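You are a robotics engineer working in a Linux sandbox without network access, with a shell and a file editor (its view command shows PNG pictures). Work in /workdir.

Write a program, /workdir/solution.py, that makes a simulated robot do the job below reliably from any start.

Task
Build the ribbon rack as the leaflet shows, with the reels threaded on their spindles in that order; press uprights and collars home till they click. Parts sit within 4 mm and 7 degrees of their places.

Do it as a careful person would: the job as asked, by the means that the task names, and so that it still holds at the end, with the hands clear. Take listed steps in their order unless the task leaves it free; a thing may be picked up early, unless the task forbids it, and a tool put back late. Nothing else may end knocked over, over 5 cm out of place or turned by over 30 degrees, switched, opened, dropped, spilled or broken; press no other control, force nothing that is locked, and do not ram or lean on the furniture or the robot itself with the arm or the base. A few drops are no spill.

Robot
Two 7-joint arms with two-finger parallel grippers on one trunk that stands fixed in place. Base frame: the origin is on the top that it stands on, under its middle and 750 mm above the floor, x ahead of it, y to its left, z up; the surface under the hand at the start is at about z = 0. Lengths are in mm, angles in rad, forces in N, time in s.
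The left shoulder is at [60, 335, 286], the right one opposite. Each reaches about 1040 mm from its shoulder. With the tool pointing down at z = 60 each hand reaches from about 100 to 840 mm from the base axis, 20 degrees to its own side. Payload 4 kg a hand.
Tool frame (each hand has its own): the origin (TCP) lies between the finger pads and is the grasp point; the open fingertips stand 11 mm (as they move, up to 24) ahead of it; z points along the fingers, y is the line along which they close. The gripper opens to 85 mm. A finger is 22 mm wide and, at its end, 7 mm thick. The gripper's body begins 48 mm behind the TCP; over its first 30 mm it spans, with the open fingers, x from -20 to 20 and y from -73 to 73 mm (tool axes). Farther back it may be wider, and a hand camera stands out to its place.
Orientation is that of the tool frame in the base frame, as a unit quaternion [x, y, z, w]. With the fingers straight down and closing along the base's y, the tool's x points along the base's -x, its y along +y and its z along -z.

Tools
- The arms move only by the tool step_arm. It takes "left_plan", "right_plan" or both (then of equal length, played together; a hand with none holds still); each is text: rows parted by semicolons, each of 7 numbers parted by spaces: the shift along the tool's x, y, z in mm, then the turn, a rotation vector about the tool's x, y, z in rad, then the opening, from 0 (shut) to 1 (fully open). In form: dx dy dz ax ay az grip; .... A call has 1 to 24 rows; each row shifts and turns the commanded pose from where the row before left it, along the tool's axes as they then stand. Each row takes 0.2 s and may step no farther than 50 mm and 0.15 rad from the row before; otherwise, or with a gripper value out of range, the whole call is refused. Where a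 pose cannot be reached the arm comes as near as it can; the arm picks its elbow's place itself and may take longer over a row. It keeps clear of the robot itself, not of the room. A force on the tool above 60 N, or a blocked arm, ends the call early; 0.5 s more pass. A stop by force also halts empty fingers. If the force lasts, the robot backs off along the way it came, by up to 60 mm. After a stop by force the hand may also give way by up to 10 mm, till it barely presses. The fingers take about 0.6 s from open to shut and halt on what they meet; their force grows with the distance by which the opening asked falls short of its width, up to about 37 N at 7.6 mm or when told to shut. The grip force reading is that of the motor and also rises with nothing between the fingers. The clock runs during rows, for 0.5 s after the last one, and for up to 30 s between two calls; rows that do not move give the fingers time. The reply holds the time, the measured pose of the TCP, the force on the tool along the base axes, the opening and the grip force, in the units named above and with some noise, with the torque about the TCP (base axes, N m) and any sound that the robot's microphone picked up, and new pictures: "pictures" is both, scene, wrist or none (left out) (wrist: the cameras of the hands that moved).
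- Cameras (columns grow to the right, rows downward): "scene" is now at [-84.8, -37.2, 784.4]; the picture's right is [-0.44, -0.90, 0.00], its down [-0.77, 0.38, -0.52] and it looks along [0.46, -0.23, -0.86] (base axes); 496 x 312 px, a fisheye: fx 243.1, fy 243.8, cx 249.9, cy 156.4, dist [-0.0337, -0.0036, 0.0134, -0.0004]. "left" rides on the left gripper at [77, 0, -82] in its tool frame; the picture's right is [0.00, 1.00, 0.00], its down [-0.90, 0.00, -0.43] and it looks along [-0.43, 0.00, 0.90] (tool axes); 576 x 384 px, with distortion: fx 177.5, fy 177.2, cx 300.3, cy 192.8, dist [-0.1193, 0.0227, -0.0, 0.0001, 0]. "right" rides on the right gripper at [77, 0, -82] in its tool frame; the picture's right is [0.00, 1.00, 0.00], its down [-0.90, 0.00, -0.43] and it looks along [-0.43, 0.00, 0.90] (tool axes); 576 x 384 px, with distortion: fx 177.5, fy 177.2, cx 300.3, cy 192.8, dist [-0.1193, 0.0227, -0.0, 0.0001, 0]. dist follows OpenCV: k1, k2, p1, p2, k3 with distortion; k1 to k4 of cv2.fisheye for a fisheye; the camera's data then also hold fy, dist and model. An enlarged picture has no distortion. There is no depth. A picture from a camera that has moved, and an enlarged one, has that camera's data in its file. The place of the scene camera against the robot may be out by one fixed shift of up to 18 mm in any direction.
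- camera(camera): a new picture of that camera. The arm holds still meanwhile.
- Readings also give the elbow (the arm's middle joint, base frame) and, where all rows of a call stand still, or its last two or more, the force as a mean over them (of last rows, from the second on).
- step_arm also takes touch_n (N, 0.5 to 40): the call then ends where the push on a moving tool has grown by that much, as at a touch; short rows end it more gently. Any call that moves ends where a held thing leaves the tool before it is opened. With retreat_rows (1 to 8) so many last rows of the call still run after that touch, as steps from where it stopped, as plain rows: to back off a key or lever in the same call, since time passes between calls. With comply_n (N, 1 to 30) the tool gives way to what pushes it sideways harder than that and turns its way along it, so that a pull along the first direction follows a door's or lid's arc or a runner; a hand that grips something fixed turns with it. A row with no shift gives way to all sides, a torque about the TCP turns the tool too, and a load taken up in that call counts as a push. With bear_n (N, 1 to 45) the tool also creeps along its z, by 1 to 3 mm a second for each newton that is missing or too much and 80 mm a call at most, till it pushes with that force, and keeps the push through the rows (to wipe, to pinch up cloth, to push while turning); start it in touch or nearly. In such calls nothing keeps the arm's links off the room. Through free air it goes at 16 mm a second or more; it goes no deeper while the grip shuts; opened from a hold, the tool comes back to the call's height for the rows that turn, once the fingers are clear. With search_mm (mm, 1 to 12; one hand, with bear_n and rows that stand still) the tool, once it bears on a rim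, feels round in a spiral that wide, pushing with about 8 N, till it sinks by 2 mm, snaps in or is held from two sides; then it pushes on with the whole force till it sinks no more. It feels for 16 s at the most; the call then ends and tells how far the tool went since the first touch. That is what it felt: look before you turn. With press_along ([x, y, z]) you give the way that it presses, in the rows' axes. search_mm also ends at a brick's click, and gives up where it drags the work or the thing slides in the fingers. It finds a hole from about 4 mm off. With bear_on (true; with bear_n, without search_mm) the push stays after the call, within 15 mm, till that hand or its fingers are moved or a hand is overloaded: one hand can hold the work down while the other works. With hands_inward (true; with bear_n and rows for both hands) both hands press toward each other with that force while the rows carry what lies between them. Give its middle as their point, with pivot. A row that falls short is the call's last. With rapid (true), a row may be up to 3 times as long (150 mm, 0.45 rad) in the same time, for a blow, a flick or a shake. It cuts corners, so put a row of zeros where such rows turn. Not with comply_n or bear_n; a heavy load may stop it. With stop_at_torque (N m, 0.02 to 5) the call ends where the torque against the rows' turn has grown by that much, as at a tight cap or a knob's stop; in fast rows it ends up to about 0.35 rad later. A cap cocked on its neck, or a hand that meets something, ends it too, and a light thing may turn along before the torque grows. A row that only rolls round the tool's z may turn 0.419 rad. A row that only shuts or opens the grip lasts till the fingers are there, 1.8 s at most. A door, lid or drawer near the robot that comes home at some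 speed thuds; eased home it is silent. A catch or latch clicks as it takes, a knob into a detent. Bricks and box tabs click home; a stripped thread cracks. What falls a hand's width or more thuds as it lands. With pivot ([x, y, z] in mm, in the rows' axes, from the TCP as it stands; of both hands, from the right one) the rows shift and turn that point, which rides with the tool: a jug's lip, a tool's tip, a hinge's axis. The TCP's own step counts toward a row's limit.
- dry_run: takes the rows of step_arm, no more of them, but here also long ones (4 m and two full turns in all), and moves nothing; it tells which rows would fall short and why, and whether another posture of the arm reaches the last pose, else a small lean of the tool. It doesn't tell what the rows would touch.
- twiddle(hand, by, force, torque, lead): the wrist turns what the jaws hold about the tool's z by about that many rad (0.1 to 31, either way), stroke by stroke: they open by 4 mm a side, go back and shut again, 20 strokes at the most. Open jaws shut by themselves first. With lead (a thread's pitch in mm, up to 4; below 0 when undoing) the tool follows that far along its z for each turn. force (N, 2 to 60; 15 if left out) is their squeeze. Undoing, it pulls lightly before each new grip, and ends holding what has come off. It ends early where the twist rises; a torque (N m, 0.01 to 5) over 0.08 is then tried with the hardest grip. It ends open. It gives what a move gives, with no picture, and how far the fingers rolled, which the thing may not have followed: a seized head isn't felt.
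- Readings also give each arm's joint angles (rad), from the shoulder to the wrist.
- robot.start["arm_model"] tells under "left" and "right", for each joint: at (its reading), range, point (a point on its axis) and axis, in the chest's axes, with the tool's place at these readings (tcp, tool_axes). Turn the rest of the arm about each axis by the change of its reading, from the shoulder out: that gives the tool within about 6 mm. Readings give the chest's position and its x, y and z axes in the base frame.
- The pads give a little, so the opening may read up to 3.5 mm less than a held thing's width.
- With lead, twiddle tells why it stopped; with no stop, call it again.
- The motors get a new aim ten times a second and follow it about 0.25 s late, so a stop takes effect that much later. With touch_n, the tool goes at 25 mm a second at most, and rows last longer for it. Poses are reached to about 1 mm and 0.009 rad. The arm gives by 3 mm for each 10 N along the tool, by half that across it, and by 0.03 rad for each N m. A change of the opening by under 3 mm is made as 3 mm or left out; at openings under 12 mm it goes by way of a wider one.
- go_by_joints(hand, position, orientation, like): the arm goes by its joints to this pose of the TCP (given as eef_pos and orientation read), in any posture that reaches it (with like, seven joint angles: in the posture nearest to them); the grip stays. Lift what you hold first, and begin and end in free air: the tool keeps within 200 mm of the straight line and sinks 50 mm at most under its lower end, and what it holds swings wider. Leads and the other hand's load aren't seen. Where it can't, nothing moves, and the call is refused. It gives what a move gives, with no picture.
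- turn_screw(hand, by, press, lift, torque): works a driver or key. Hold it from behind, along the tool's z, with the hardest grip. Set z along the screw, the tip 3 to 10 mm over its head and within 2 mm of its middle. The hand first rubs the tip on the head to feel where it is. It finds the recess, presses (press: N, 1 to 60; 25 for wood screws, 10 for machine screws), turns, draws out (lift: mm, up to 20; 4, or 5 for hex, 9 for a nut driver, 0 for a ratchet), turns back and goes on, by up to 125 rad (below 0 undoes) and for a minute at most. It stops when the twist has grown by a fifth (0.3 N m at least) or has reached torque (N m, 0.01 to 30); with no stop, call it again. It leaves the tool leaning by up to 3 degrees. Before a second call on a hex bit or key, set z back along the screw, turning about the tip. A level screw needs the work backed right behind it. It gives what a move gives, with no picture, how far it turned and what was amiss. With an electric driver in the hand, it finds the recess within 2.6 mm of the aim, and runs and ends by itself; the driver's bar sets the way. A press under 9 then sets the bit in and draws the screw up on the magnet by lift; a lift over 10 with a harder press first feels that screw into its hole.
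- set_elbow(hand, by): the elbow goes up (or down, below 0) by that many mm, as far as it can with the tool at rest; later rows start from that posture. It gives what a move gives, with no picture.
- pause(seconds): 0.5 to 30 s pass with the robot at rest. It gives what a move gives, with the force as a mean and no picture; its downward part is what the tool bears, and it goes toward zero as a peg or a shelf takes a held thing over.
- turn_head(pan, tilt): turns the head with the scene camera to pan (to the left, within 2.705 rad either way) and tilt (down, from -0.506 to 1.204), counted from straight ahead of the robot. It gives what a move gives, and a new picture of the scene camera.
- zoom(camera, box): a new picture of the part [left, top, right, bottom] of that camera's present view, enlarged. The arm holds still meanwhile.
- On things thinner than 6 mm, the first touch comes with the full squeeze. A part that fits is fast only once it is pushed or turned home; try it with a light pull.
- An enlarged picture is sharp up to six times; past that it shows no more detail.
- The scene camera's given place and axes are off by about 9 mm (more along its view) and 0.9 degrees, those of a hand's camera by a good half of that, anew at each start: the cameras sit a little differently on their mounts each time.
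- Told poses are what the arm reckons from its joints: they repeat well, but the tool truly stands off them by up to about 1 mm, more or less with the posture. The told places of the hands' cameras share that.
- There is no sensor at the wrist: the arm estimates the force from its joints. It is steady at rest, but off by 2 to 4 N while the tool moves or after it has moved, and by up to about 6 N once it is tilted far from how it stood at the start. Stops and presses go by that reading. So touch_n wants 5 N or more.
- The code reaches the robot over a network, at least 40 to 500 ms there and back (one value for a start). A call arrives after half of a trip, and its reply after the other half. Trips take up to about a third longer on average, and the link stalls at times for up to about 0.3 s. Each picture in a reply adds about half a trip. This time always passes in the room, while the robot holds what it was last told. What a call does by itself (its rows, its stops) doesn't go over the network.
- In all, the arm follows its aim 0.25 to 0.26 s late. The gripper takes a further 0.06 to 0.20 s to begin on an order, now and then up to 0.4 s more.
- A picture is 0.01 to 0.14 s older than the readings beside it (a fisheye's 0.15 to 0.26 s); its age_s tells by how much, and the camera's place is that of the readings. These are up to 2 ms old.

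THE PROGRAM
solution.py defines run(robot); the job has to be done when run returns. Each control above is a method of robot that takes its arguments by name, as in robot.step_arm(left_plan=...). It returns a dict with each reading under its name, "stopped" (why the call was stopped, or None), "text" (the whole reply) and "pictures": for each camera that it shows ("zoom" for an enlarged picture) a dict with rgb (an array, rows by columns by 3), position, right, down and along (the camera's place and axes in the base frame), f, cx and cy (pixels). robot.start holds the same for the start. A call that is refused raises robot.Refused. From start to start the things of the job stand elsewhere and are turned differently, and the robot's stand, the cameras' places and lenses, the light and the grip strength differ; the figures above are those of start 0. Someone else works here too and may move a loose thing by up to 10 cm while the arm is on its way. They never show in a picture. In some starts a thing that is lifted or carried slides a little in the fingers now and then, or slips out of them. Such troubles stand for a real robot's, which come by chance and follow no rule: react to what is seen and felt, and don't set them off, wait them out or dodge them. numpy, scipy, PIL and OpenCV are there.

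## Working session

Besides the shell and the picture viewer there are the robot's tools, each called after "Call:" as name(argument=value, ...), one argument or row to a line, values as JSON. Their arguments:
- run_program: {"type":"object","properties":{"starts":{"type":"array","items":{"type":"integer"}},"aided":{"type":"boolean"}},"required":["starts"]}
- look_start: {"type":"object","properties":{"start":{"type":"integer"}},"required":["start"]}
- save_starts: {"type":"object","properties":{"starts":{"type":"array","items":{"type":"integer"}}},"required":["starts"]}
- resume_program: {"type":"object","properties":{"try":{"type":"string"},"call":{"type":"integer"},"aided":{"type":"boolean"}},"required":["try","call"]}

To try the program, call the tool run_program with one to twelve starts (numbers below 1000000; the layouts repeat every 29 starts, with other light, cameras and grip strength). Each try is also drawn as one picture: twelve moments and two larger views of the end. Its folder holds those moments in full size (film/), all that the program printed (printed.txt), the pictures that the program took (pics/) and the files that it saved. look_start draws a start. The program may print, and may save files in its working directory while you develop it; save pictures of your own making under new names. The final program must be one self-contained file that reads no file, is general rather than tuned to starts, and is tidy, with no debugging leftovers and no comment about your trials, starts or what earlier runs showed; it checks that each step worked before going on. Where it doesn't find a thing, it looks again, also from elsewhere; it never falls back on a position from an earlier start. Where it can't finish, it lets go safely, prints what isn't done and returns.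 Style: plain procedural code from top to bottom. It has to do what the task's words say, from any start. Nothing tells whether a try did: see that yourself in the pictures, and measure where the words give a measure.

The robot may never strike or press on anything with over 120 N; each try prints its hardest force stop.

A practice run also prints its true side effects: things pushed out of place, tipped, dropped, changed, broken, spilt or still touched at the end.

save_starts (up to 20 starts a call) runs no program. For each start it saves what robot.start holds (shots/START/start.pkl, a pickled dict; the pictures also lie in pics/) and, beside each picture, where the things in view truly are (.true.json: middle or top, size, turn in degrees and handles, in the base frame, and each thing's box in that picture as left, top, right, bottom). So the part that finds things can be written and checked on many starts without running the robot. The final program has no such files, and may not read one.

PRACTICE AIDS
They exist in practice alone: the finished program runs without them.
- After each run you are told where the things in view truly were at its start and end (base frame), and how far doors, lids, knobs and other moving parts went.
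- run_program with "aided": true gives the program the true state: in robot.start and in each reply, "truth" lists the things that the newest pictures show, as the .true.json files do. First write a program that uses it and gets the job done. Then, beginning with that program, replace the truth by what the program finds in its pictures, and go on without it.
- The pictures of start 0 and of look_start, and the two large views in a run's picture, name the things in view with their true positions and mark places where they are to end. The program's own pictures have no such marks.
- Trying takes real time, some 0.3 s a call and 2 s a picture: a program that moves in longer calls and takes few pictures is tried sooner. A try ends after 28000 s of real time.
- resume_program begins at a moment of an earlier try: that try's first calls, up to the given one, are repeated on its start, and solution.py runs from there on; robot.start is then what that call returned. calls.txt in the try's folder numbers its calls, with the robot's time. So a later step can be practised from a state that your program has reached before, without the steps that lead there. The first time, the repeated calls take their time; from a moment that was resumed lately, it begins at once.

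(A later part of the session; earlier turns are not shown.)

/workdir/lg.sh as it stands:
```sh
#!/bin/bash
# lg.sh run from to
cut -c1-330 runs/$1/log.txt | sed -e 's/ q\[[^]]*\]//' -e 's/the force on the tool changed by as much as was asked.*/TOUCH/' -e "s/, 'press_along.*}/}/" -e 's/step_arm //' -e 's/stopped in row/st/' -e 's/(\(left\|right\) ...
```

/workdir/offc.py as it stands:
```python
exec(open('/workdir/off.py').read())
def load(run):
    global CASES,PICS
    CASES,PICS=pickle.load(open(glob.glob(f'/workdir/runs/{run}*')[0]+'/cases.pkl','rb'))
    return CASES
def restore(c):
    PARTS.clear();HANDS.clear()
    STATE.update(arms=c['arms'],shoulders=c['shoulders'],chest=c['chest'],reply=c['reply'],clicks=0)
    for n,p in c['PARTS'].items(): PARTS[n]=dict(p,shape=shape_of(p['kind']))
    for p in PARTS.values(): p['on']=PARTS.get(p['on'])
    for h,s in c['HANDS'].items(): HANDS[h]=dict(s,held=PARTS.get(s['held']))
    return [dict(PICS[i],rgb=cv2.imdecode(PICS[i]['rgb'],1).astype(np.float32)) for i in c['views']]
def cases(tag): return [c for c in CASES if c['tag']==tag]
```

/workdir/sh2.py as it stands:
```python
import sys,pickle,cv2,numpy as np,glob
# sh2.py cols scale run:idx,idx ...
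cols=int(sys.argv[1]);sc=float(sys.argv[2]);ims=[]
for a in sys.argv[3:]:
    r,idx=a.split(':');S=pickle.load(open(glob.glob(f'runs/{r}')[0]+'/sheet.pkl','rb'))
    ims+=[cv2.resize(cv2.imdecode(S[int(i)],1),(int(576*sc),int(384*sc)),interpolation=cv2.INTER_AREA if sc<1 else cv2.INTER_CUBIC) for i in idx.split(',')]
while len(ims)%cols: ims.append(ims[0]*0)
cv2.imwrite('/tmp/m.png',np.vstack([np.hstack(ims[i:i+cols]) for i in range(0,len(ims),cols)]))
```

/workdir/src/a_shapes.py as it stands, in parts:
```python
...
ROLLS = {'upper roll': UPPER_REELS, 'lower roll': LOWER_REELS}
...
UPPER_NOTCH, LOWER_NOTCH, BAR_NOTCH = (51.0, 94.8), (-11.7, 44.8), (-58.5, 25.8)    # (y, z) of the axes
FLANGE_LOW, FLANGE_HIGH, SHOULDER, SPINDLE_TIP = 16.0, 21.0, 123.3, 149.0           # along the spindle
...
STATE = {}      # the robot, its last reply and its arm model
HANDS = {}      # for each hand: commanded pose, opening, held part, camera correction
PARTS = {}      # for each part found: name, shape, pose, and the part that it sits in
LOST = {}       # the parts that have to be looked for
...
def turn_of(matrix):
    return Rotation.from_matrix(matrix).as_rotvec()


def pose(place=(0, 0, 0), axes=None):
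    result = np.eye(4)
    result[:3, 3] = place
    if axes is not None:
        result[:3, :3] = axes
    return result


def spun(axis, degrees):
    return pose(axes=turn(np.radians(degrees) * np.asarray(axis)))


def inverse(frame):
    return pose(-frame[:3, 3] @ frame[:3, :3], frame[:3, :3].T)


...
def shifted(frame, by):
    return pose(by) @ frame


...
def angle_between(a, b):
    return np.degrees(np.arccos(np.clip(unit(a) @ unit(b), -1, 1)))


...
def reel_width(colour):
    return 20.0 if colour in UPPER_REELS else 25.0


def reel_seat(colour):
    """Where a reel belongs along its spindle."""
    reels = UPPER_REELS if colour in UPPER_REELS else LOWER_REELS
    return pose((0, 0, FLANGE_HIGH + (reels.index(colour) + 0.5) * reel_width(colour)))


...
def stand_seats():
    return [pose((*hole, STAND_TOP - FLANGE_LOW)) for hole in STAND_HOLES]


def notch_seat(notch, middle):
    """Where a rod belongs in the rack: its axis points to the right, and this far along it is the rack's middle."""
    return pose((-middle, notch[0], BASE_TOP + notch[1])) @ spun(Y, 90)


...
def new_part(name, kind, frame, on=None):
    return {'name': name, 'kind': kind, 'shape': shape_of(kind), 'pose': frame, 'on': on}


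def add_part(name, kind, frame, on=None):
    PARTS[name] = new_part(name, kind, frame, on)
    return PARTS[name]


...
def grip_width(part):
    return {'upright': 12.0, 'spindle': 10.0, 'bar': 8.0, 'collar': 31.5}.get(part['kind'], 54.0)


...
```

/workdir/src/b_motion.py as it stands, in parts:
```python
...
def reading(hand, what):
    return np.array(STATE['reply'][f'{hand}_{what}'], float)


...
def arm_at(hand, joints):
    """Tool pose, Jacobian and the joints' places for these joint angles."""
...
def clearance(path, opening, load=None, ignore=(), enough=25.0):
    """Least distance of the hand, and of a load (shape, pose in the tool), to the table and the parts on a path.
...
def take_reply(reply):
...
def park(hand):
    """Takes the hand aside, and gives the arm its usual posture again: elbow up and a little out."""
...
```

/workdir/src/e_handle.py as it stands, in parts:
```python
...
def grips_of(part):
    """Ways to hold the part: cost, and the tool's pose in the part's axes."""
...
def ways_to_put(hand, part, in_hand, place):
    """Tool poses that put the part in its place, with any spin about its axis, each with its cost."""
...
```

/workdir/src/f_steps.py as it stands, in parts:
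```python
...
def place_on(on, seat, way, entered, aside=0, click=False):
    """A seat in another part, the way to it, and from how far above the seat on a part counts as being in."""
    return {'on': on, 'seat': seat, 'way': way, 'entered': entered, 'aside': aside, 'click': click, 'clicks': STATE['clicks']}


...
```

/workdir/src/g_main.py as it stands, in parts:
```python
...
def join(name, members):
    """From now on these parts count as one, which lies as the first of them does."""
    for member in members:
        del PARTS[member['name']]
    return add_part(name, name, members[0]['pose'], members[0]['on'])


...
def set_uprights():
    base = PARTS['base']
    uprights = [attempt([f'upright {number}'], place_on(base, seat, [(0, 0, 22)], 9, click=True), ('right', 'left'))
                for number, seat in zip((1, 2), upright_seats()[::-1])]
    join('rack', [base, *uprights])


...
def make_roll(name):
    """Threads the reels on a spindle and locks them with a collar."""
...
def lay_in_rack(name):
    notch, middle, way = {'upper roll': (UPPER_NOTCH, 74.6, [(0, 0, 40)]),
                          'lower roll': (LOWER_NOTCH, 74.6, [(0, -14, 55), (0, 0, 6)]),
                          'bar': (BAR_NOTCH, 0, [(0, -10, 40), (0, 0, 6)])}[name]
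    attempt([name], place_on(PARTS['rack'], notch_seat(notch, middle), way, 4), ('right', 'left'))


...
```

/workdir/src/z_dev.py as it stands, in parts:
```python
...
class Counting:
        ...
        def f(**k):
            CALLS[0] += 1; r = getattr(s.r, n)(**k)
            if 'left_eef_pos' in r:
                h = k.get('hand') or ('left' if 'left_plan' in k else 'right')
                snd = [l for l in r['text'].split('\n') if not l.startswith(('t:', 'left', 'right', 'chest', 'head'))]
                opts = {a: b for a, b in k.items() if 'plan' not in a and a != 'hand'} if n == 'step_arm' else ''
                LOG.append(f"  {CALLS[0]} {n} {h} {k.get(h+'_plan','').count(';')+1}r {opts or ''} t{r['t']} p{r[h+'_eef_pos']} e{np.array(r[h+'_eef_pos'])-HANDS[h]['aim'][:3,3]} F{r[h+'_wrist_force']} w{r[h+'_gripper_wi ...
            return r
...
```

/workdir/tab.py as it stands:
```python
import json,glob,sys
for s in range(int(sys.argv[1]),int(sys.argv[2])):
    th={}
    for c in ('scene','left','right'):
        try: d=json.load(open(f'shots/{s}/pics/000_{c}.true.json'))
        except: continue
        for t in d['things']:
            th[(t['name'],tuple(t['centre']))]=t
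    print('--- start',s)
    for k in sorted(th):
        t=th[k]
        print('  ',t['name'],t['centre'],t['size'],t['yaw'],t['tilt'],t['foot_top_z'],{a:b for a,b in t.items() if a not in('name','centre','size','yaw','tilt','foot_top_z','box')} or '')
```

```bash
cd /workdir; cat off.py sim.py; python3 tab.py 0 20 | cut -c1-260 | head -70
```

```text
"""offline helpers: loads the src pieces"""
import glob,pickle,json,time,sys
for f in sorted(glob.glob('/workdir/src/[a-y]*_*.py')): exec(compile(open(f).read(),f,'exec'))
np.set_printoptions(precision=2,suppress=True,linewidth=160)
def draw(view,parts,sc=1):
    im=np.ascontiguousarray(np.clip(view['rgb'],0,255).astype(np.uint8))
    im=cv2.resize(im,None,fx=sc,fy=sc,interpolation=cv2.INTER_CUBIC)
    for p in parts:
        e=edges_in(view,p,p['pose'])
        for u,v in pixels(view,placed(p['pose'],e[:,:3])):
            cv2.circle(im,(int(((u+.5)*sc-.5)*16),int(((v+.5)*sc-.5)*16)),16,(0,255,0),-1,cv2.LINE_AA,4)
    return im
def sheet(ims,cols,out='/tmp/m.png',sc=1):
    h=max(i.shape[0] for i in ims);w=max(i.shape[1] for i in ims)
    ims=[np.pad(i,((0,h-i.shape[0]),(0,w-i.shape[1]),(0,0))) for i in ims]
    while len(ims)%cols: ims.append(ims[0]*0)
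    M=np.vstack([np.hstack(ims[i:i+cols]) for i in range(0,len(ims),cols)])
    if sc!=1: M=cv2.resize(M,None,fx=sc,fy=sc,interpolation=cv2.INTER_AREA if sc<1 else cv2.INTER_CUBIC)
    cv2.imwrite(out,M[...,::-1])
"""offline planning check with true poses"""
import os
exec(open('/workdir/off.py').read())
def truth(s):
    th={}
    for c in ('scene','left','right'):
        for t in json.load(open(f'/workdir/shots/{s}/pics/000_{c}.true.json'))['things']: th[(t['name'],tuple(t['centre']))]=t
    return list(th.values())
def setup(s):
    st=pickle.load(open(f'/workdir/shots/{s}/start.pkl','rb'))
    PARTS.clear();STATE.update(reply=dict(st),chest=np.array(st['chest position']),clicks=0,
      arms={h:{k:np.array(v) for k,v in m.items()} for h,m in st['arm_model'].items()})
    STATE['shoulders']={h:STATE['chest']+m['point'][1] for h,m in STATE['arms'].items()}
    for h in ('left','right'): HANDS[h]={'aim':tool_pose(h),'grip':1,'held':None,'correction':np.eye(4)}
    return st
if __name__=='__main__':
  for s in map(int,sys.argv[1:]):
    setup(s);T=truth(s);get=lambda n:[t for t in T if n in t['name']]
    b=get('base')[0];base=add_part('base','rack',pose((*b['centre'][:2],0))@spun(Z,b['yaw']))
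    u=get('upright');R=spun(Z,u[0]['yaw']);c=np.mean([t['centre'] for t in u],0)
    tray=add_part('tray','tray',pose((*c[:2],0))@R@pose((65,-57,0)))
    if s!=6: add_part('leaflet','leaflet',tray['pose']@pose((290,215,0)))
    def go(part,place,hands):
        t=time.time()
        try:
            h,g,put=choose_grip(part,place,hands);take=part['pose']@g
            print(s,part['name'],h,'pitch',round(angle_between(g[:3,2],-Z)*np.sign(g[2,0])),'take',take[:3,2],'put',put[:3,2],'room',round(clearance(way_in(put,place),grip_width(part),None,[part['name']]),1),'stretch',round(np.linalg.norm(placed(put,(0,0,-309))-STATE['shoulders'][h])),round(time.time()-t,1))
        except Trouble as e: print(s,e,round(time.time()-t,1))
    for first,second in ((35,35),(95,35))[:int(os.environ.get('N',1))]:
        add_part('s2','spindle',tray['pose']@pose((second,60,9)))
        sp=add_part('s','spindle',tray['pose']@pose((first,60,9)))
        del PARTS['s']
        up=add_part('upper roll','upper roll',sp['pose'])
        pl=dict(on=base,seat=notch_seat(UPPER_NOTCH,74.6),way=[(0,0,40)],aside=0);up['pose']=base['pose']@pl['seat'];del PARTS['s2']
        lo=add_part('lower roll','lower roll',tray['pose']@pose((second,60,9)))
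        pl=dict(on=base,seat=notch_seat(LOWER_NOTCH,74.6),way=[(0,-14,55),(0,0,6)],aside=0);go(lo,pl,('right','left'));lo['pose']=base['pose']@pl['seat']
--- start 0
   guide bar [650.0, -310.0, 24.0] [168.0, 15.0, 15.0] 90.0 0 [16.0, 32.0] 
   narrow ribbon reel [454.0, 210.0, 18.0] [54.0, 54.0, 20.0] 90.0 0 [8.0, 28.0] 
   narrow ribbon reel [454.0, 296.0, 18.0] [54.0, 54.0, 20.0] 90.0 0 [8.0, 28.0] 
   narrow ribbon reel [540.0, 124.0, 18.0] [54.0, 54.0, 20.0] 90.0 0 [8.0, 28.0] 
   narrow ribbon reel [626.0, 296.0, 18.0] [54.0, 54.0, 20.0] 90.0 0 [8.0, 28.0] 
   narrow ribbon reel [658.0, 217.0, 18.0] [54.0, 54.0, 20.0] 83.0 0 [8.0, 28.0] 
   rack upright [483.0, -405.0, 69.0] [12.0, 150.0, 120.0] 90.0 0 [9.0, 129.0] 
   rack upright [483.0, -345.0, 69.0] [12.0, 150.0, 120.0] 90.0 0 [9.0, 129.0] 
   reel spindle [480.0, -215.0, 84.0] [32.0, 32.0, 149.0] 90.0 0 [9.0, 158.0] 
   reel spindle [561.0, -292.0, 19.0] [32.0, 32.0, 149.0] 32.0 95 [-4.0, 42.0] 
   ribbon rack base [455.0, -42.0, 12.0] [184.0, 177.0, 24.0] 103.0 0 [0.0, 24.0] 
   spindle collar [608.0, -401.0, 13.0] [32.0, 30.0, 10.0] -90.0 0 [8.0, 18.0] 
   wide ribbon reel [422.0, 124.0, 21.0] [54.0, 54.0, 25.0] 167.0 0 [8.0, 33.0] 
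   wide ribbon reel [540.0, 210.0, 21.0] [54.0, 54.0, 25.0] 90.0 0 [8.0, 33.0] 
   wide ribbon reel [540.0, 296.0, 21.0] [54.0, 54.0, 25.0] 90.0 0 [8.0, 33.0] 
   wide ribbon reel [664.0, 16.0, 13.0] [54.0, 54.0, 25.0] 145.0 0 [0.0, 25.0] 
--- start 1
   guide bar [596.0, -323.0, 16.0] [168.0, 15.0, 15.0] -79.0 0 [8.0, 23.0] 
   narrow ribbon reel [449.0, 305.0, 18.0] [54.0, 54.0, 20.0] -20.0 0 [8.0, 28.0] 
   narrow ribbon reel [465.0, 199.0, 18.0] [54.0, 54.0, 20.0] 106.0 0 [8.0, 28.0] 
   narrow ribbon reel [540.0, 124.0, 18.0] [54.0, 54.0, 20.0] 90.0 0 [8.0, 28.0] 
   narrow ribbon reel [642.0, 308.0, 18.0] [54.0, 54.0, 20.0] -160.0 0 [8.0, 28.0] 
   narrow ribbon reel [681.0, 207.0, 15.0] [54.0, 54.0, 20.0] 7.0 11 [-1.0, 31.0] 
   rack upright [483.0, -405.0, 69.0] [12.0, 150.0, 120.0] 90.0 0 [9.0, 129.0] 
   rack upright [483.0, -345.0, 69.0] [12.0, 150.0, 120.0] 90.0 0 [9.0, 129.0] 
   reel spindle [480.0, -215.0, 84.0] [32.0, 32.0, 149.0] 90.0 0 [9.0, 158.0] 
   reel spindle [601.0, -211.0, 18.0] [32.0, 32.0, 149.0] -49.0 97 [-7.0, 42.0] 
   ribbon rack base [478.0, -55.0, 12.0] [184.0, 177.0, 24.0] 81.0 0 [0.0, 24.0] 
   spindle collar [714.0, -328.0, 5.0] [32.0, 30.0, 10.0] 168.0 0 [0.0, 10.0] 
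   wide ribbon reel [402.0, 110.0, 18.0] [54.0, 54.0, 25.0] -49.0 13 [-3.0, 39.0] 
   wide ribbon reel [540.0, 210.0, 21.0] [54.0, 54.0, 25.0] 90.0 0 [8.0, 33.0] 
   wide ribbon reel [540.0, 296.0, 21.0] [54.0, 54.0, 25.0] 90.0 0 [8.0, 33.0] 
   wide ribbon reel [678.0, 27.0, 13.0] [54.0, 54.0, 25.0] 55.0 0 [0.0, 25.0] 
--- start 2
   guide bar [638.0, -388.0, 14.0] [168.0, 15.0, 15.0] 117.0 120 [0.0, 27.0] 
   narrow ribbon reel [404.0, 307.0, 16.0] [54.0, 54.0, 20.0] 39.0 13 [-2.0, 34.0] 
   narrow ribbon reel [418.0, 223.0, 18.0] [54.0, 54.0, 20.0] 0.0 0 [8.0, 28.0] 
   narrow ribbon reel [566.0, 130.0, 18.0] [54.0, 54.0, 20.0] -71.0 0 [8.0, 28.0] 
   narrow ribbon reel [626.0, 296.0, 18.0] [54.0, 54.0, 20.0] 90.0 0 [8.0, 28.0] 
   narrow ribbon reel [631.0, 228.0, 18.0] [54.0, 54.0, 20.0] 1.0 0 [8.0, 28.0] 
   rack upright [487.0, -408.0, 69.0] [12.0, 150.0, 120.0] 90.0 0 [9.0, 129.0] 
   rack upright [487.0, -348.0, 69.0] [12.0, 150.0, 120.0] 90.0 0 [9.0, 129.0] 
   reel spindle [483.0, -278.0, 84.0] [32.0, 32.0, 149.0] 90.0 0 [9.0, 158.0] 
   reel spindle [483.0, -218.0, 84.0] [32.0, 32.0, 149.0] 90.0 0 [9.0, 158.0] 
   ribbon rack base [480.0, -55.0, 12.0] [184.0, 177.0, 24.0] 87.0 0 [0.0, 24.0] 
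   spindle collar [573.0, -282.0, 13.0] [32.0, 30.0, 10.0] 90.0 0 [8.0, 18.0] 
   wide ribbon reel [373.0, 128.0, 13.0] [54.0, 54.0, 25.0] 95.0 0 [0.0, 25.0] 
   wide ribbon reel [540.0, 210.0, 21.0] [54.0, 54.0, 25.0] 90.0 0 [8.0, 33.0] 
   wide ribbon reel [540.0, 296.0, 21.0] [54.0, 54.0, 25.0] 90.0 0 [8.0, 33.0] 
   wide ribbon reel [668.0, 69.0, 17.0] [54.0, 54.0, 25.0] -163.0 11 [-1.0, 36.0] 
--- start 3
   guide bar [686.0, -295.0, 12.0] [168.0, 15.0, 15.0] -65.0 3 [0.0, 24.0] 
   narrow ribbon reel [454.0, 210.0, 18.0] [54.0, 54.0, 20.0] 90.0 0 [8.0, 28.0] 
   narrow ribbon reel [454.0, 296.0, 18.0] [54.0, 54.0, 20.0] 90.0 0 [8.0, 28.0] 
   narrow ribbon reel [540.0, 124.0, 18.0] [54.0, 54.0, 20.0] 90.0 0 [8.0, 28.0] 
   narrow ribbon reel [626.0, 210.0, 18.0] [54.0, 54.0, 20.0] 90.0 0 [8.0, 28.0] 
   narrow ribbon reel [705.0, 287.0, 10.0] [54.0, 54.0, 20.0] 17.0 0 [0.0, 20.0] 
   rack upright [480.0, -352.0, 69.0] [12.0, 150.0, 120.0] 95.0 0 [9.0, 129.0] 
   rack upright [485.0, -412.0, 69.0] [12.0, 150.0, 120.0] 95.0 0 [9.0, 129.0] 
   reel spindle [466.0, -223.0, 84.0] [32.0, 32.0, 149.0] 95.0 0 [9.0, 158.0] 
   reel spindle [471.0, -283.0, 84.0] [32.0, 32.0, 149.0] 95.0 0 [9.0, 158.0] 
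   ribbon rack base [583.0, -65.0, 12.0] [184.0, 177.0, 24.0] 176.0 0 [0.0, 24.0] 
   spindle collar [688.0, -347.0, 10.0] [32.0, 30.0, 10.0] -71.0 19 [-1.0, 21.0] 
   wide ribbon reel [345.0, 203.0, 13.0] [54.0, 54.0, 25.0] 132.0 0 [0.0, 25.0] 
   wide ribbon reel [540.0, 210.0, 21.0] [54.0, 54.0, 25.0] 90.0 0 [8.0, 33.0] 
   wide ribbon reel [540.0, 296.0, 21.0] [54.0, 54.0, 25.0] 90.0 0 [8.0, 33.0] 
   wide ribbon reel [628.0, 80.0, 19.0] [54.0, 54.0, 25.0] -40.0 16 [-3.0, 42.0] 
--- start 4
   guide bar [606.0, -334.0, 19.0] [168.0, 15.0, 15.0] 110.0 2 [8.0, 30.0] Traceback (most recent call last):
  File "/workdir/tab.py", line 12, in <module>
    print('  ',t['name'],t['centre'],t['size'],t['yaw'],t['tilt'],t['foot_top_z'],{a:b for a,b in t.items() if a not in('name','centre','size','yaw','tilt','foot_top_z','box')} or '')
    ~~~~~^^^^^^^^^^^^^^^^^^^^^^^^^^^^^^^^^^^^^^^^^^^^^^^^^^^^^^^^^^^^^^^^^^^^^^^^^^^^^^^^^^^^^^^^^^^^^^^^^^^^^^^^^^^^^^^^^^^^^^^^^^^^^^^^^^^^^^^^^^^^^^^^^^^^^^^^^^^^^^^^^^^^^^^^^^^^^^
BrokenPipeError: [Errno 32] Broken pipe
```

```bash
cd /workdir; cat > fk.py <<'EOF'
"""offline kinematic run of the flow from a 'stock' case (no physics, perfect vision)"""
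exec(open('/workdir/offc.py').read())
import copy
class Fake:
    class Refused(Exception): pass
    def go_by_joints(s,hand,position,orientation,like):
        goal=pose(position,Rotation.from_quat(orientation).as_matrix())
        sg=np.ones(7)
        q=ik(hand,np.array(like,float),[goal])
        setq(hand,q,goal);return STATE['reply']
def ik(hand,joints,path):
    for goal in path:
        for _ in range(60):
            tool,J,pts=arm_at(hand,joints)
            e=np.r_[goal[:3,3]-tool[:3,3],300*turn_of(goal[:3,:3]@tool[:3,:3].T)]
            if np.linalg.norm(e)<1: break
            st=J.T@np.linalg.solve(J@J.T+4*np.eye(6),e);joints=joints+st*min(1,0.2/np.abs(st).max())
        else: OUT.append(f'!!IK {hand} {goal[:3,3]}')
    return joints
def setq(hand,q,goal):
    r=STATE['reply'];r[hand+'_joint angles']=q;r[hand+'_eef_pos']=goal[:3,3].copy();r[hand+'_orientation']=Rotation.from_matrix(goal[:3,:3]).as_quat()
    r['stopped']=None;r['text']='';r[hand+'_wrist_force']=[0,0,0]
OUT=[];ROWS=[0]
def play(hand,path,**o):
    s=HANDS[hand];setq(hand,ik(hand,reading(hand,'joint angles'),path),path[-1]);s['aim']=path[-1];ROWS[0]+=len(path)+4
    STATE['reply'][hand+'_gripper_width']=85*s['grip'] if s['grip']>0 or s['held'] is None else grip_width(s['held'])
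    take_reply(STATE['reply'])
def grips(hand,part): return True
def snap_part(*a): return None
def check_part(*a): return True
def check_held(*a): return True
def press(hand,most): STATE['clicks']+=1
def take_stock(): raise Stop()
class Stop(Exception): pass
_cg=choose_grip
def choose_grip(part,place,hands):
    t=time.process_time();h,g=_cg(part,place,hands);OUT.append(f"{part['name']}:{h[0]}{round(angle_between(g[:3,2],-Z))}"+(f'({time.process_time()-t:.0f}s)' if time.process_time()-t>3 else ''));return h,g
def first_stock(run):
    load(run);restore(cases('stock')[0]);STATE['reply']=dict(STATE['reply']);STATE['robot']=Fake();LOST.clear();OUT.clear();ROWS[0]=0
def flow(run,prep=None):
    first_stock(run)
    if prep: prep()
    try:
        set_uprights()
        for n in ROLLS: make_roll(n);lay_in_rack(n)
        lay_in_rack('bar');r='OK'
    except Stop: r='FAIL'
    except Trouble as e: r='FAIL '+str(e)
    print(run,r,ROWS[0]//5,'s',' '.join(OUT),flush=True)
if __name__=='__main__' and 'fk.py' in sys.argv[0]:
    for run in sys.argv[1:]: flow(run)
EOF
python3 - <<'EOF'
exec(open('/workdir/offc.py').read())
for r in ['017_start12','017_start14','017_start16','017_start19','018_start3','018_start4','018_start6','018_start11','018_start12','018_start18']:
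    load(r);s=cases('stock');print(r,len(s),len(s[0]['PARTS']) if s else None)
EOF
time python3 fk.py 018_start12 018_start18
```

```text
017_start12 0 None
017_start14 0 None
017_start16 0 None
017_start19 0 None
018_start3 7 19
018_start4 7 20
018_start6 16 19
018_start11 8 20
018_start12 7 20
018_start18 7 20
018_start12 OK 582 s upright 1:r0 upright 2:r0 spindle 1:r72 red:r27 orange:r27 yellow:r27 green:l27 blue:l27 collar 1:r0 upper roll:r72 spindle 2:r55(4s) purple:l27 pink:l27 white:l27 teal:l27 collar 2:r0 lower roll:l60(7s) bar:r90
Looking again: there is no way to get the collar 1 to its place.
018_start18 FAIL 242 s upright 1:r0 upright 2:r0 spindle 2:r55 red:l27 orange:l27 yellow:l27 green:l27 blue:l27
real	0m33.360s
user	0m33.275s
sys	0m0.187s
```

```bash
cd /workdir; cat > t13.py <<'EOF'
exec(open('/workdir/fk.py').read())
def truth(s):
    th={}
    for c in ('scene','left','right'):
        for t in json.load(open(f'/workdir/shots/{s}/pics/000_{c}.true.json'))['things']: th[(t['name'],tuple(t['centre']))]=t
    return list(th.values())
for s in map(int,sys.argv[1:]):
  line_=[]
  for hole,both in ((1,1),(1,0),(0,0)):
    first_stock('018_start3');PARTS.clear();T=truth(s);get=lambda n:[t for t in T if n in t['name']]
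    b=get('base')[0];base=add_part('rack','rack',pose((*b['centre'][:2],0))@spun(Z,b['yaw']))
    u=get('upright');R=spun(Z,u[0]['yaw']);c=np.mean([t['centre'] for t in u],0)
    tray=add_part('tray','tray',pose((*c[:2],0))@R@pose((65,-57,0)))
    if s!=6: add_part('leaflet','leaflet',tray['pose']@pose((290,215,0)))
    for h in HANDS: HANDS[h]['aim']=shifted(HANDS[h]['aim'],Z*10);park(h)
    sp=add_part('s','spindle',tray['pose']@stand_seats()[hole],tray)
    if both: add_part('s2','spindle',tray['pose']@stand_seats()[1-hole],tray)
    res=[]
    for colour in ('red','blue'):
        depth = SPINDLE_TIP - reel_seat(colour)[2, 3] + reel_width(colour) / 2
        place = place_on(sp, reel_seat(colour), [(0, 0, depth + 9)], depth - 8, aside=55)
        p=new_part(colour,colour,pose());g=grips_of(p)[0][1]
        w=ways_to_put('left',p,inverse(g),place);res.append(f"{len(w)}/{w[0][0]:.0f}" if w else '-')
    del PARTS['s'];ro=add_part('upper roll','upper roll',sp['pose'],tray)
    try: h,g=_cg(ro,place_on(base,notch_seat(UPPER_NOTCH,74.6),[(0,0,40)],4),('right','left'));res.append(f"U{h[0]}{round(angle_between(g[:3,2],-Z))}/{clearance([ro['pose']@g],66,None,['upper roll']):.0f}")
    except Trouble: res.append('U--')
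    if not both:
        ro['pose']=base['pose']@notch_seat(UPPER_NOTCH,74.6);ro=add_part('lower roll','lower roll',sp['pose'],tray)
        try: h,g=_cg(ro,place_on(base,notch_seat(LOWER_NOTCH,74.6),[(0,-14,55),(0,0,6)],4),('right','left'));res.append(f"L{h[0]}{round(angle_between(g[:3,2],-Z))}/{clearance([ro['pose']@g],66,None,['lower roll']):.0f}")
        except Trouble: res.append('L--')
    line_.append(' '.join(res))
  print(s,b['centre'][:2],b['yaw'],'| outer+2nd:',line_[0],'| outer:',line_[1],'| inner:',line_[2],flush=True)
EOF
(python3 t13.py 0 1 2 3 4 5 6 7 8 9 > /tmp/a.txt & python3 t13.py 10 11 12 13 14 15 16 17 18 19 > /tmp/b.txt; wait); cat /tmp/a.txt /tmp/b.txt
```

```text
0 [455.0, -42.0] 103.0 | outer+2nd: 7/2 10/2 Ur45/16 | outer: 10/2 12/2 Ur72/25 Ll60/5 | inner: 9/2 9/2 Ur72/25 Ll72/25
1 [478.0, -55.0] 81.0 | outer+2nd: 8/2 10/2 Ul52/8 | outer: 11/2 12/2 Ur72/25 Ll60/8 | inner: 9/2 9/2 Ur72/25 Ll60/19
2 [480.0, -55.0] 87.0 | outer+2nd: 7/2 10/2 Ul52/7 | outer: 10/2 12/2 Ur72/25 Ll52/7 | inner: 9/2 9/2 Ur72/25 Ll60/17
3 [583.0, -65.0] 176.0 | outer+2nd: 8/2 10/2 Ur52/13 | outer: 10/2 11/2 Ur72/25 Lr72/25 | inner: 9/2 9/2 Ur72/25 Lr72/25
4 [507.0, -52.0] 81.0 | outer+2nd: 7/2 10/2 Ul45/15 | outer: 10/2 12/2 Ur72/25 Ll52/2 | inner: 9/2 9/2 Ur72/25 Ll60/25
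5 [527.0, -53.0] 95.0 | outer+2nd: 3/2 10/2 Ur45/8 | outer: 6/2 12/2 Ur72/25 L-- | inner: 9/2 9/2 Ur72/25 Ll52/25
6 [504.0, -143.0] 9.0 | outer+2nd: 7/2 7/2 Ur52/25 | outer: 7/2 7/2 Ur72/25 Lr72/25 | inner: 5/4 5/5 Ur72/25 Lr72/25
7 [467.0, -95.0] 83.0 | outer+2nd: 8/2 9/2 Ul60/9 | outer: 10/2 10/2 Ur72/25 Ll60/11 | inner: 7/2 7/2 Ur72/25 Ll60/25
8 [536.0, -64.0] -169.0 | outer+2nd: - 10/2 Ur45/6 | outer: 3/2 12/2 Ur72/25 Lr72/25 | inner: 9/2 9/2 Ur72/25 Lr72/25
9 [512.0, -105.0] 99.0 | outer+2nd: - 9/2 Ur45/9 | outer: 2/2 10/2 Ur72/25 L-- | inner: 7/2 7/2 Ur72/25 Ll52/18
10 [532.0, -56.0] 86.0 | outer+2nd: 3/2 10/2 Ul45/10 | outer: 6/2 12/2 Ur72/25 L-- | inner: 9/2 9/2 Ur72/25 Ll52/25
11 [380.0, -51.0] 143.0 | outer+2nd: 2/2 13/2 Ur45/10 | outer: 4/2 13/2 Ur72/25 Lr72/25 | inner: 10/2 10/2 Ur72/25 Lr72/25
12 [458.0, -66.0] 93.0 | outer+2nd: 4/2 10/2 Ul45/10 | outer: 7/2 12/2 Ur72/25 Ll60/4 | inner: 9/2 9/2 Ur72/25 Ll60/18
13 [524.0, -63.0] 91.0 | outer+2nd: - 10/2 Ur45/7 | outer: 3/2 12/2 Ur72/25 L-- | inner: 9/2 9/2 Ur72/25 Ll52/21
14 [483.0, -33.0] 88.0 | outer+2nd: 9/2 10/2 Ur52/7 | outer: 12/2 12/2 Ur72/25 Ll60/5 | inner: 9/2 9/2 Ur72/25 Ll60/25
15 [475.0, -39.0] 97.0 | outer+2nd: 8/2 10/2 Ul45/13 | outer: 11/2 12/2 Ur72/25 Ll60/10 | inner: 9/2 9/2 Ur72/25 Ll72/25
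16 [512.0, -29.0] 91.0 | outer+2nd: 9/2 10/2 Ur52/6 | outer: 12/2 12/2 Ur72/25 Ll52/6 | inner: 9/2 9/2 Ur72/25 Ll60/25
17 [524.0, -58.0] 88.0 | outer+2nd: 1/2 10/2 Ul45/10 | outer: 4/2 12/2 Ur72/25 L-- | inner: 9/2 9/2 Ur72/25 Ll60/20
18 [581.0, -54.0] -175.0 | outer+2nd: 7/2 10/2 Ur52/13 | outer: 10/2 12/2 Ur72/25 Lr72/25 | inner: 9/2 9/2 Ur72/25 Lr72/25
19 [490.0, -53.0] 100.0 | outer+2nd: 1/27 10/2 Ur45/8 | outer: 4/2 12/2 Ur72/25 L-- | inner: 9/2 9/2 Ur72/25 Ll60/24
```

```bash
cd /workdir; n=$(grep -m1 'TROUBLE the upper roll' runs/018_start6/log.txt | sed 's/\[\([0-9]*\).*/\1/'); ./lg.sh 018_start6 $((n-32)) $((n+10)) | cut -c1-220
```

```text
  437 right 2r  t866.9 p[571.8, -316.5, 66.4] e[ 0.5 -0.4 -1.1] F[0.8, 0.9, -0.1] w43.6 
  438 right 12r {'touch_n': 6.0} t869.9 p[570.1, -314.6, 31.5] e[ 0.6  0.5 -1.1] F[-0.4, 1.2, -1.9] w43.6 
  439 right 3r  t871.4 p[569.6, -315.3, 32.5] e[ 0.1 -0.2 -0.1] F[-0.3, 0.9, 1.1] w31.7 
  440 right 6r  t873.4 p[570.1, -315.5, 62.3] e[ 0.6 -0.4 -0.3] F[0.2, 0.3, -0.1] w31.7 
  441 right 15r  t877.1 p[487.2, -413.0, 189.4] e[-0.2 -0.  -1.1] F[-0.3, 0.3, 0.9] w31.7 
[442 t877.1] fit 155 k193 c442 held collar 2 0.98 d[-0.2  0.3  0.4] r[-0.5 -0.6 -0. ] at [ 487.1 -412.6  170.2]
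[443 t877.1] fit 156 k194 c443 rest spindle 1 0.85 d[-0.  0.  0.] r[ 0.1  0.2 -0. ] at [ 477.7 -374.     8.6]
  444 right 2r  t878.9 p[477.9, -374.9, 189.5] e[-0.5  0.1 -0.5] F[-0.9, -0.8, -2.2] w31.7 
  445 right 1r  t879.8 p[479.2, -374.6, 189.9] e[ 0.8  0.4 -0.1] F[-0.5, 0.4, -0.8] w31.7 
  446 right 12r {'touch_n': 6} t882.8 p[478.9, -373.7, 157.9] e[0.5 1.2 1.9] F[-1.2, -0.3, 4.1] w31.7 
  447 right 3r  t884.7 p[478.9, -373.6, 158.0] e[0.5 1.3 2. ] F[-0.7, -0.5, -0.1] w36.4 
  448 right 3r  t886.1 p[478.1, -374.4, 191.3] e[-0.3  0.6  1.3] F[0.0, -0.2, -1.4] w36.4 
  449 right 2r  t887.2 p[478.0, -374.4, 221.1] e[-0.4  0.6  1.1] F[-0.7, -0.5, -1.6] w36.4 
  450 right 3r  t888.8 p[478.2, -374.4, 220.9] e[-0.2  0.6  0.9] F[-0.7, -0.5, -1.6] w12.2 
  451 right 2r  t889.9 p[478.4, -373.7, 191.4] e[0.4 0.8 0.6] F[-1.1, -0.2, -1.0] w12.2 
  452 right 1r  t890.8 p[477.9, -374.6, 190.9] e[-0.1 -0.1  0.1] F[0.6, 0.7, -0.5] w12.2 
  453 right 10r {'touch_n': 6.0} t893.6 p[478.4, -374.5, 167.6] e[ 0.4 -0.   4.8] F[-0.3, 1.7, 0.2] w12.2 st 10 : TOUCH
  454 right 3r  t894.8 p[478.5, -374.2, 167.4] e[0.5 0.3 3.8] F[-0.9, 1.1, 7.4] w12.2 
  455 right 3r  t896.1 p[479.5, -374.3, 167.1] e[1.5 0.2 7.5] F[-2.7, 0.2, 15.9] w12.2 
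  456 right 3r  t897.4 p[480.3, -374.0, 166.6] e[ 2.3  0.5 11. ] F[-3.6, 1.5, 23.7] w12.2 
  457 right 3r  t898.6 p[480.5, -374.8, 166.1] e[ 2.5 -0.3 14.5] F[-3.5, 1.0, 28.2] w13.0 heard: snap
  458 right 3r  t899.9 p[478.2, -375.1, 166.3] e[ 0.2 -0.6  0.2] F[-0.9, 1.2, 1.2] w12.2 
  459 right 2r  t901.1 p[477.2, -375.1, 195.7] e[-0.8 -0.6 -0.1] F[-1.0, 0.2, -2.3] w12.2 
[459 t901.1] grip case 195 upper roll right pitch 72 z 75 cpu 0.6
  460 right 3r  t903.5 p[477.3, -375.0, 195.3] e[-0.7 -0.5 -0.5] F[-1.0, 0.1, -2.2] w65.9 
  461 right 17r  t907.6 p[439.4, -440.1, 104.2] e[ 0.1 -0.4 -0.9] F[-0.4, 0.8, -0.2] w65.9 
[462 t907.6] fit 157 k196 c462 rest upper roll 0.88 d[-0. -0. -0.] r[ 0.   0.3 -0. ] at [ 477.7 -374.     8.6]
  463 right 2r  t909.0 p[456.9, -411.3, 94.4] e[ 0.2 -0.2 -0.1] F[0.5, 0.4, -0.1] w65.9 
  464 right 12r {'touch_n': 6.0} t912.0 p[473.4, -383.3, 82.8] e[-0.1 -0.9 -0.8] F[0.1, 1.8, -0.8] w65.9 
  465 right 3r  t913.7 p[473.4, -383.0, 83.1] e[-0.1 -0.6 -0.5] F[-0.5, 2.6, -0.1] w53.6 
  466 right 6r  t915.6 p[473.7, -382.7, 113.2] e[ 0.2 -0.3 -0.4] F[-1.2, 2.1, -2.2] w53.6 
  467 right 13r  t919.0 p[483.8, -259.0, 242.3] e[ 0.  -0.6 -0.3] F[-1.5, -0.5, -2.1] w55.1 
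  468 right 12r  t922.0 p[497.5, -93.6, 166.7] e[-0.  -0.6 -0.9] F[1.1, -0.1, -0.6] w55.1 
[469 t922.0] fit 158 k197 c469 held upper roll 0.51 d[  5.1   1.4 -30.4] r[  3.  -21.   -0.1] at [ 428.4 -103.2  127. ]
[469 t922.0] TROUBLE the upper roll lies badly in the fingers
  470 right 13r  t926.7 p[482.7, -279.0, 241.9] e[ 0.6  0.  -0.7] F[-0.5, 1.5, -1.9] w55.1 
  471 right 12r  t930.5 p[474.1, -382.6, 112.8] e[ 0.6 -0.2 -0.8] F[-1.2, 0.8, -2.2] w55.1 
  472 right 1r  t931.4 p[474.1, -382.5, 112.7] e[ 0.6 -0.1 -0.9] F[-1.2, 0.8, -2.3] w55.1 
  473 right 1r  t932.2 p[473.0, -383.1, 113.8] e[-0.5 -0.7  0.2] F[-0.8, 1.2, -2.0] w55.1 
  474 right 11r {'touch_n': 6} t935.3 p[473.0, -382.4, 87.1] e[-0.5  0.   3.5] F[-1.1, 0.0, -0.9] w55.1 st 11 : TOUCH
  475 right 5r {'touch_n': 6.0} t936.7 p[472.6, -382.4, 86.2] e[-0.9 -0.  11.1] F[-1.2, 0.7, -2.1] w55.1 st 4 : TOUCH
  476 right 3r  t938.3 p[472.5, -382.3, 86.4] e[-1.   0.1  0.2] F[-1.4, 1.7, -0.1] w59.8 
  477 right 4r  t939.8 p[439.1, -440.6, 107.8] e[-0.7 -0.8 -0.1] F[0.2, 2.1, -1.7] w59.8 
  478 right 5r  t941.4 p[438.5, -440.4, 200.4] e[-1.3 -0.6  0.4] F[-1.2, 1.7, -1.8] w59.8 
  479 right 3r  t943.1 p[438.5, -440.3, 200.2] e[-1.3 -0.5  0.2] F[-1.2, 1.8, -1.8] w85.3 
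```

```bash
cd /workdir; python3 sh2.py 2 1 018_start6:157,158,159,160
```

```text
(no output)
```

View /tmp/m.png

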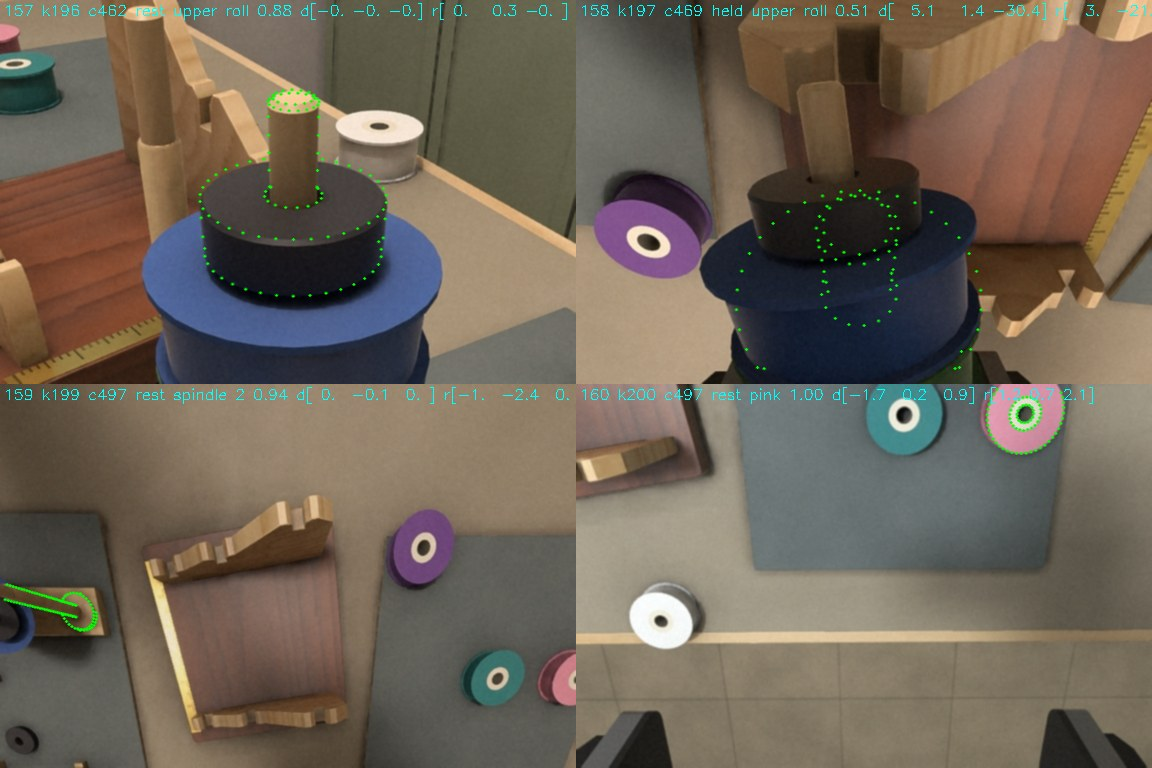

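```bash
cd /workdir; grep 'fit .*upper roll' runs/018_start6/log.txt | cut -c1-150; python3 - <<'EOF'
import cv2,glob,numpy as np
fs=sorted(glob.glob('/workdir/runs/018_start6/film/*'));print([f.split('/')[-1] for f in fs])
EOF
```

```text
[462 t907.6] fit 157 k196 c462 rest upper roll 0.88 d[-0. -0. -0.] r[ 0.   0.3 -0. ] at [ 477.7 -374.     8.6]
[469 t922.0] fit 158 k197 c469 held upper roll 0.51 d[  5.1   1.4 -30.4] r[  3.  -21.   -0.1] at [ 428.4 -103.2  127. ]
[497 t978.1] fit 166 k206 c497 rest upper roll 0.44 d[ 0. -0.  0.] r[ 2.8  2.2 -0. ] at [ 476.9 -374.1   11.3]
[497 t978.1] fit 167 k207 c497 rest upper roll 0.46 d[ 0. -0. -0.] r[ 2.4  0.8 -0. ] at [ 477.7 -374.     8.6]
[497 t978.1] fit 168 k208 c497 rest upper roll 0.57 d[ 7.1  8.3 -4.3] r[ 0.2 -1.5  3.6] at [430.4 -95.7 113.8]
[497 t978.1] fit 169 k209 c497 rest upper roll 0.77 d[ 2.2 -3.4 -4.2] r[-0.2  1.3 -3. ] at [ 425.5 -107.4  113.8]
[503 t993.7] fit 170 k212 c503 rest upper roll 0.28 d[ 8.3  6.4 -3.3] r[ 0.  -0.1 -2.1] at [ 433.8 -100.9  110.5]
[529 t1046.3] fit 180 k225 c529 rest upper roll 0.34 d[ 6.8  7.8 -5.5] r[-0.  -0.6 -2. ] at [432.3 -99.6 108.3]
[557 t1113.8] fit 191 k239 c557 rest upper roll 0.32 d[ 9.1  1.5 -4.1] r[ 0.1 -1.1  0.5] at [ 434.7 -105.8  109.8]
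[583 t1167.2] fit 199 k251 c583 rest upper roll 0.28 d[ 8.1  5.6 -2.7] r[-0.1  0.8 -1.7] at [ 433.7 -101.8  111.2]
[624 t1259.0] fit 209 k263 c624 rest upper roll 0.33 d[-5.6 14.2  0.6] r[ 0.1 -1.6 -1.2] at [419.9 -93.1 114.4]
['00_0s.png', '01_50s.png', '02_93s.png', '03_148s.png', '04_220s.png', '05_307s.png', '06_436s.png', '07_603s.png', '08_834s.png', '09_977s.png', '10_1158s.png', '11_1324s.png']
```

```bash
cd /workdir; python3 sh2.py 2 1 018_start6:166,167,169,170
```

```text
(no output)
```

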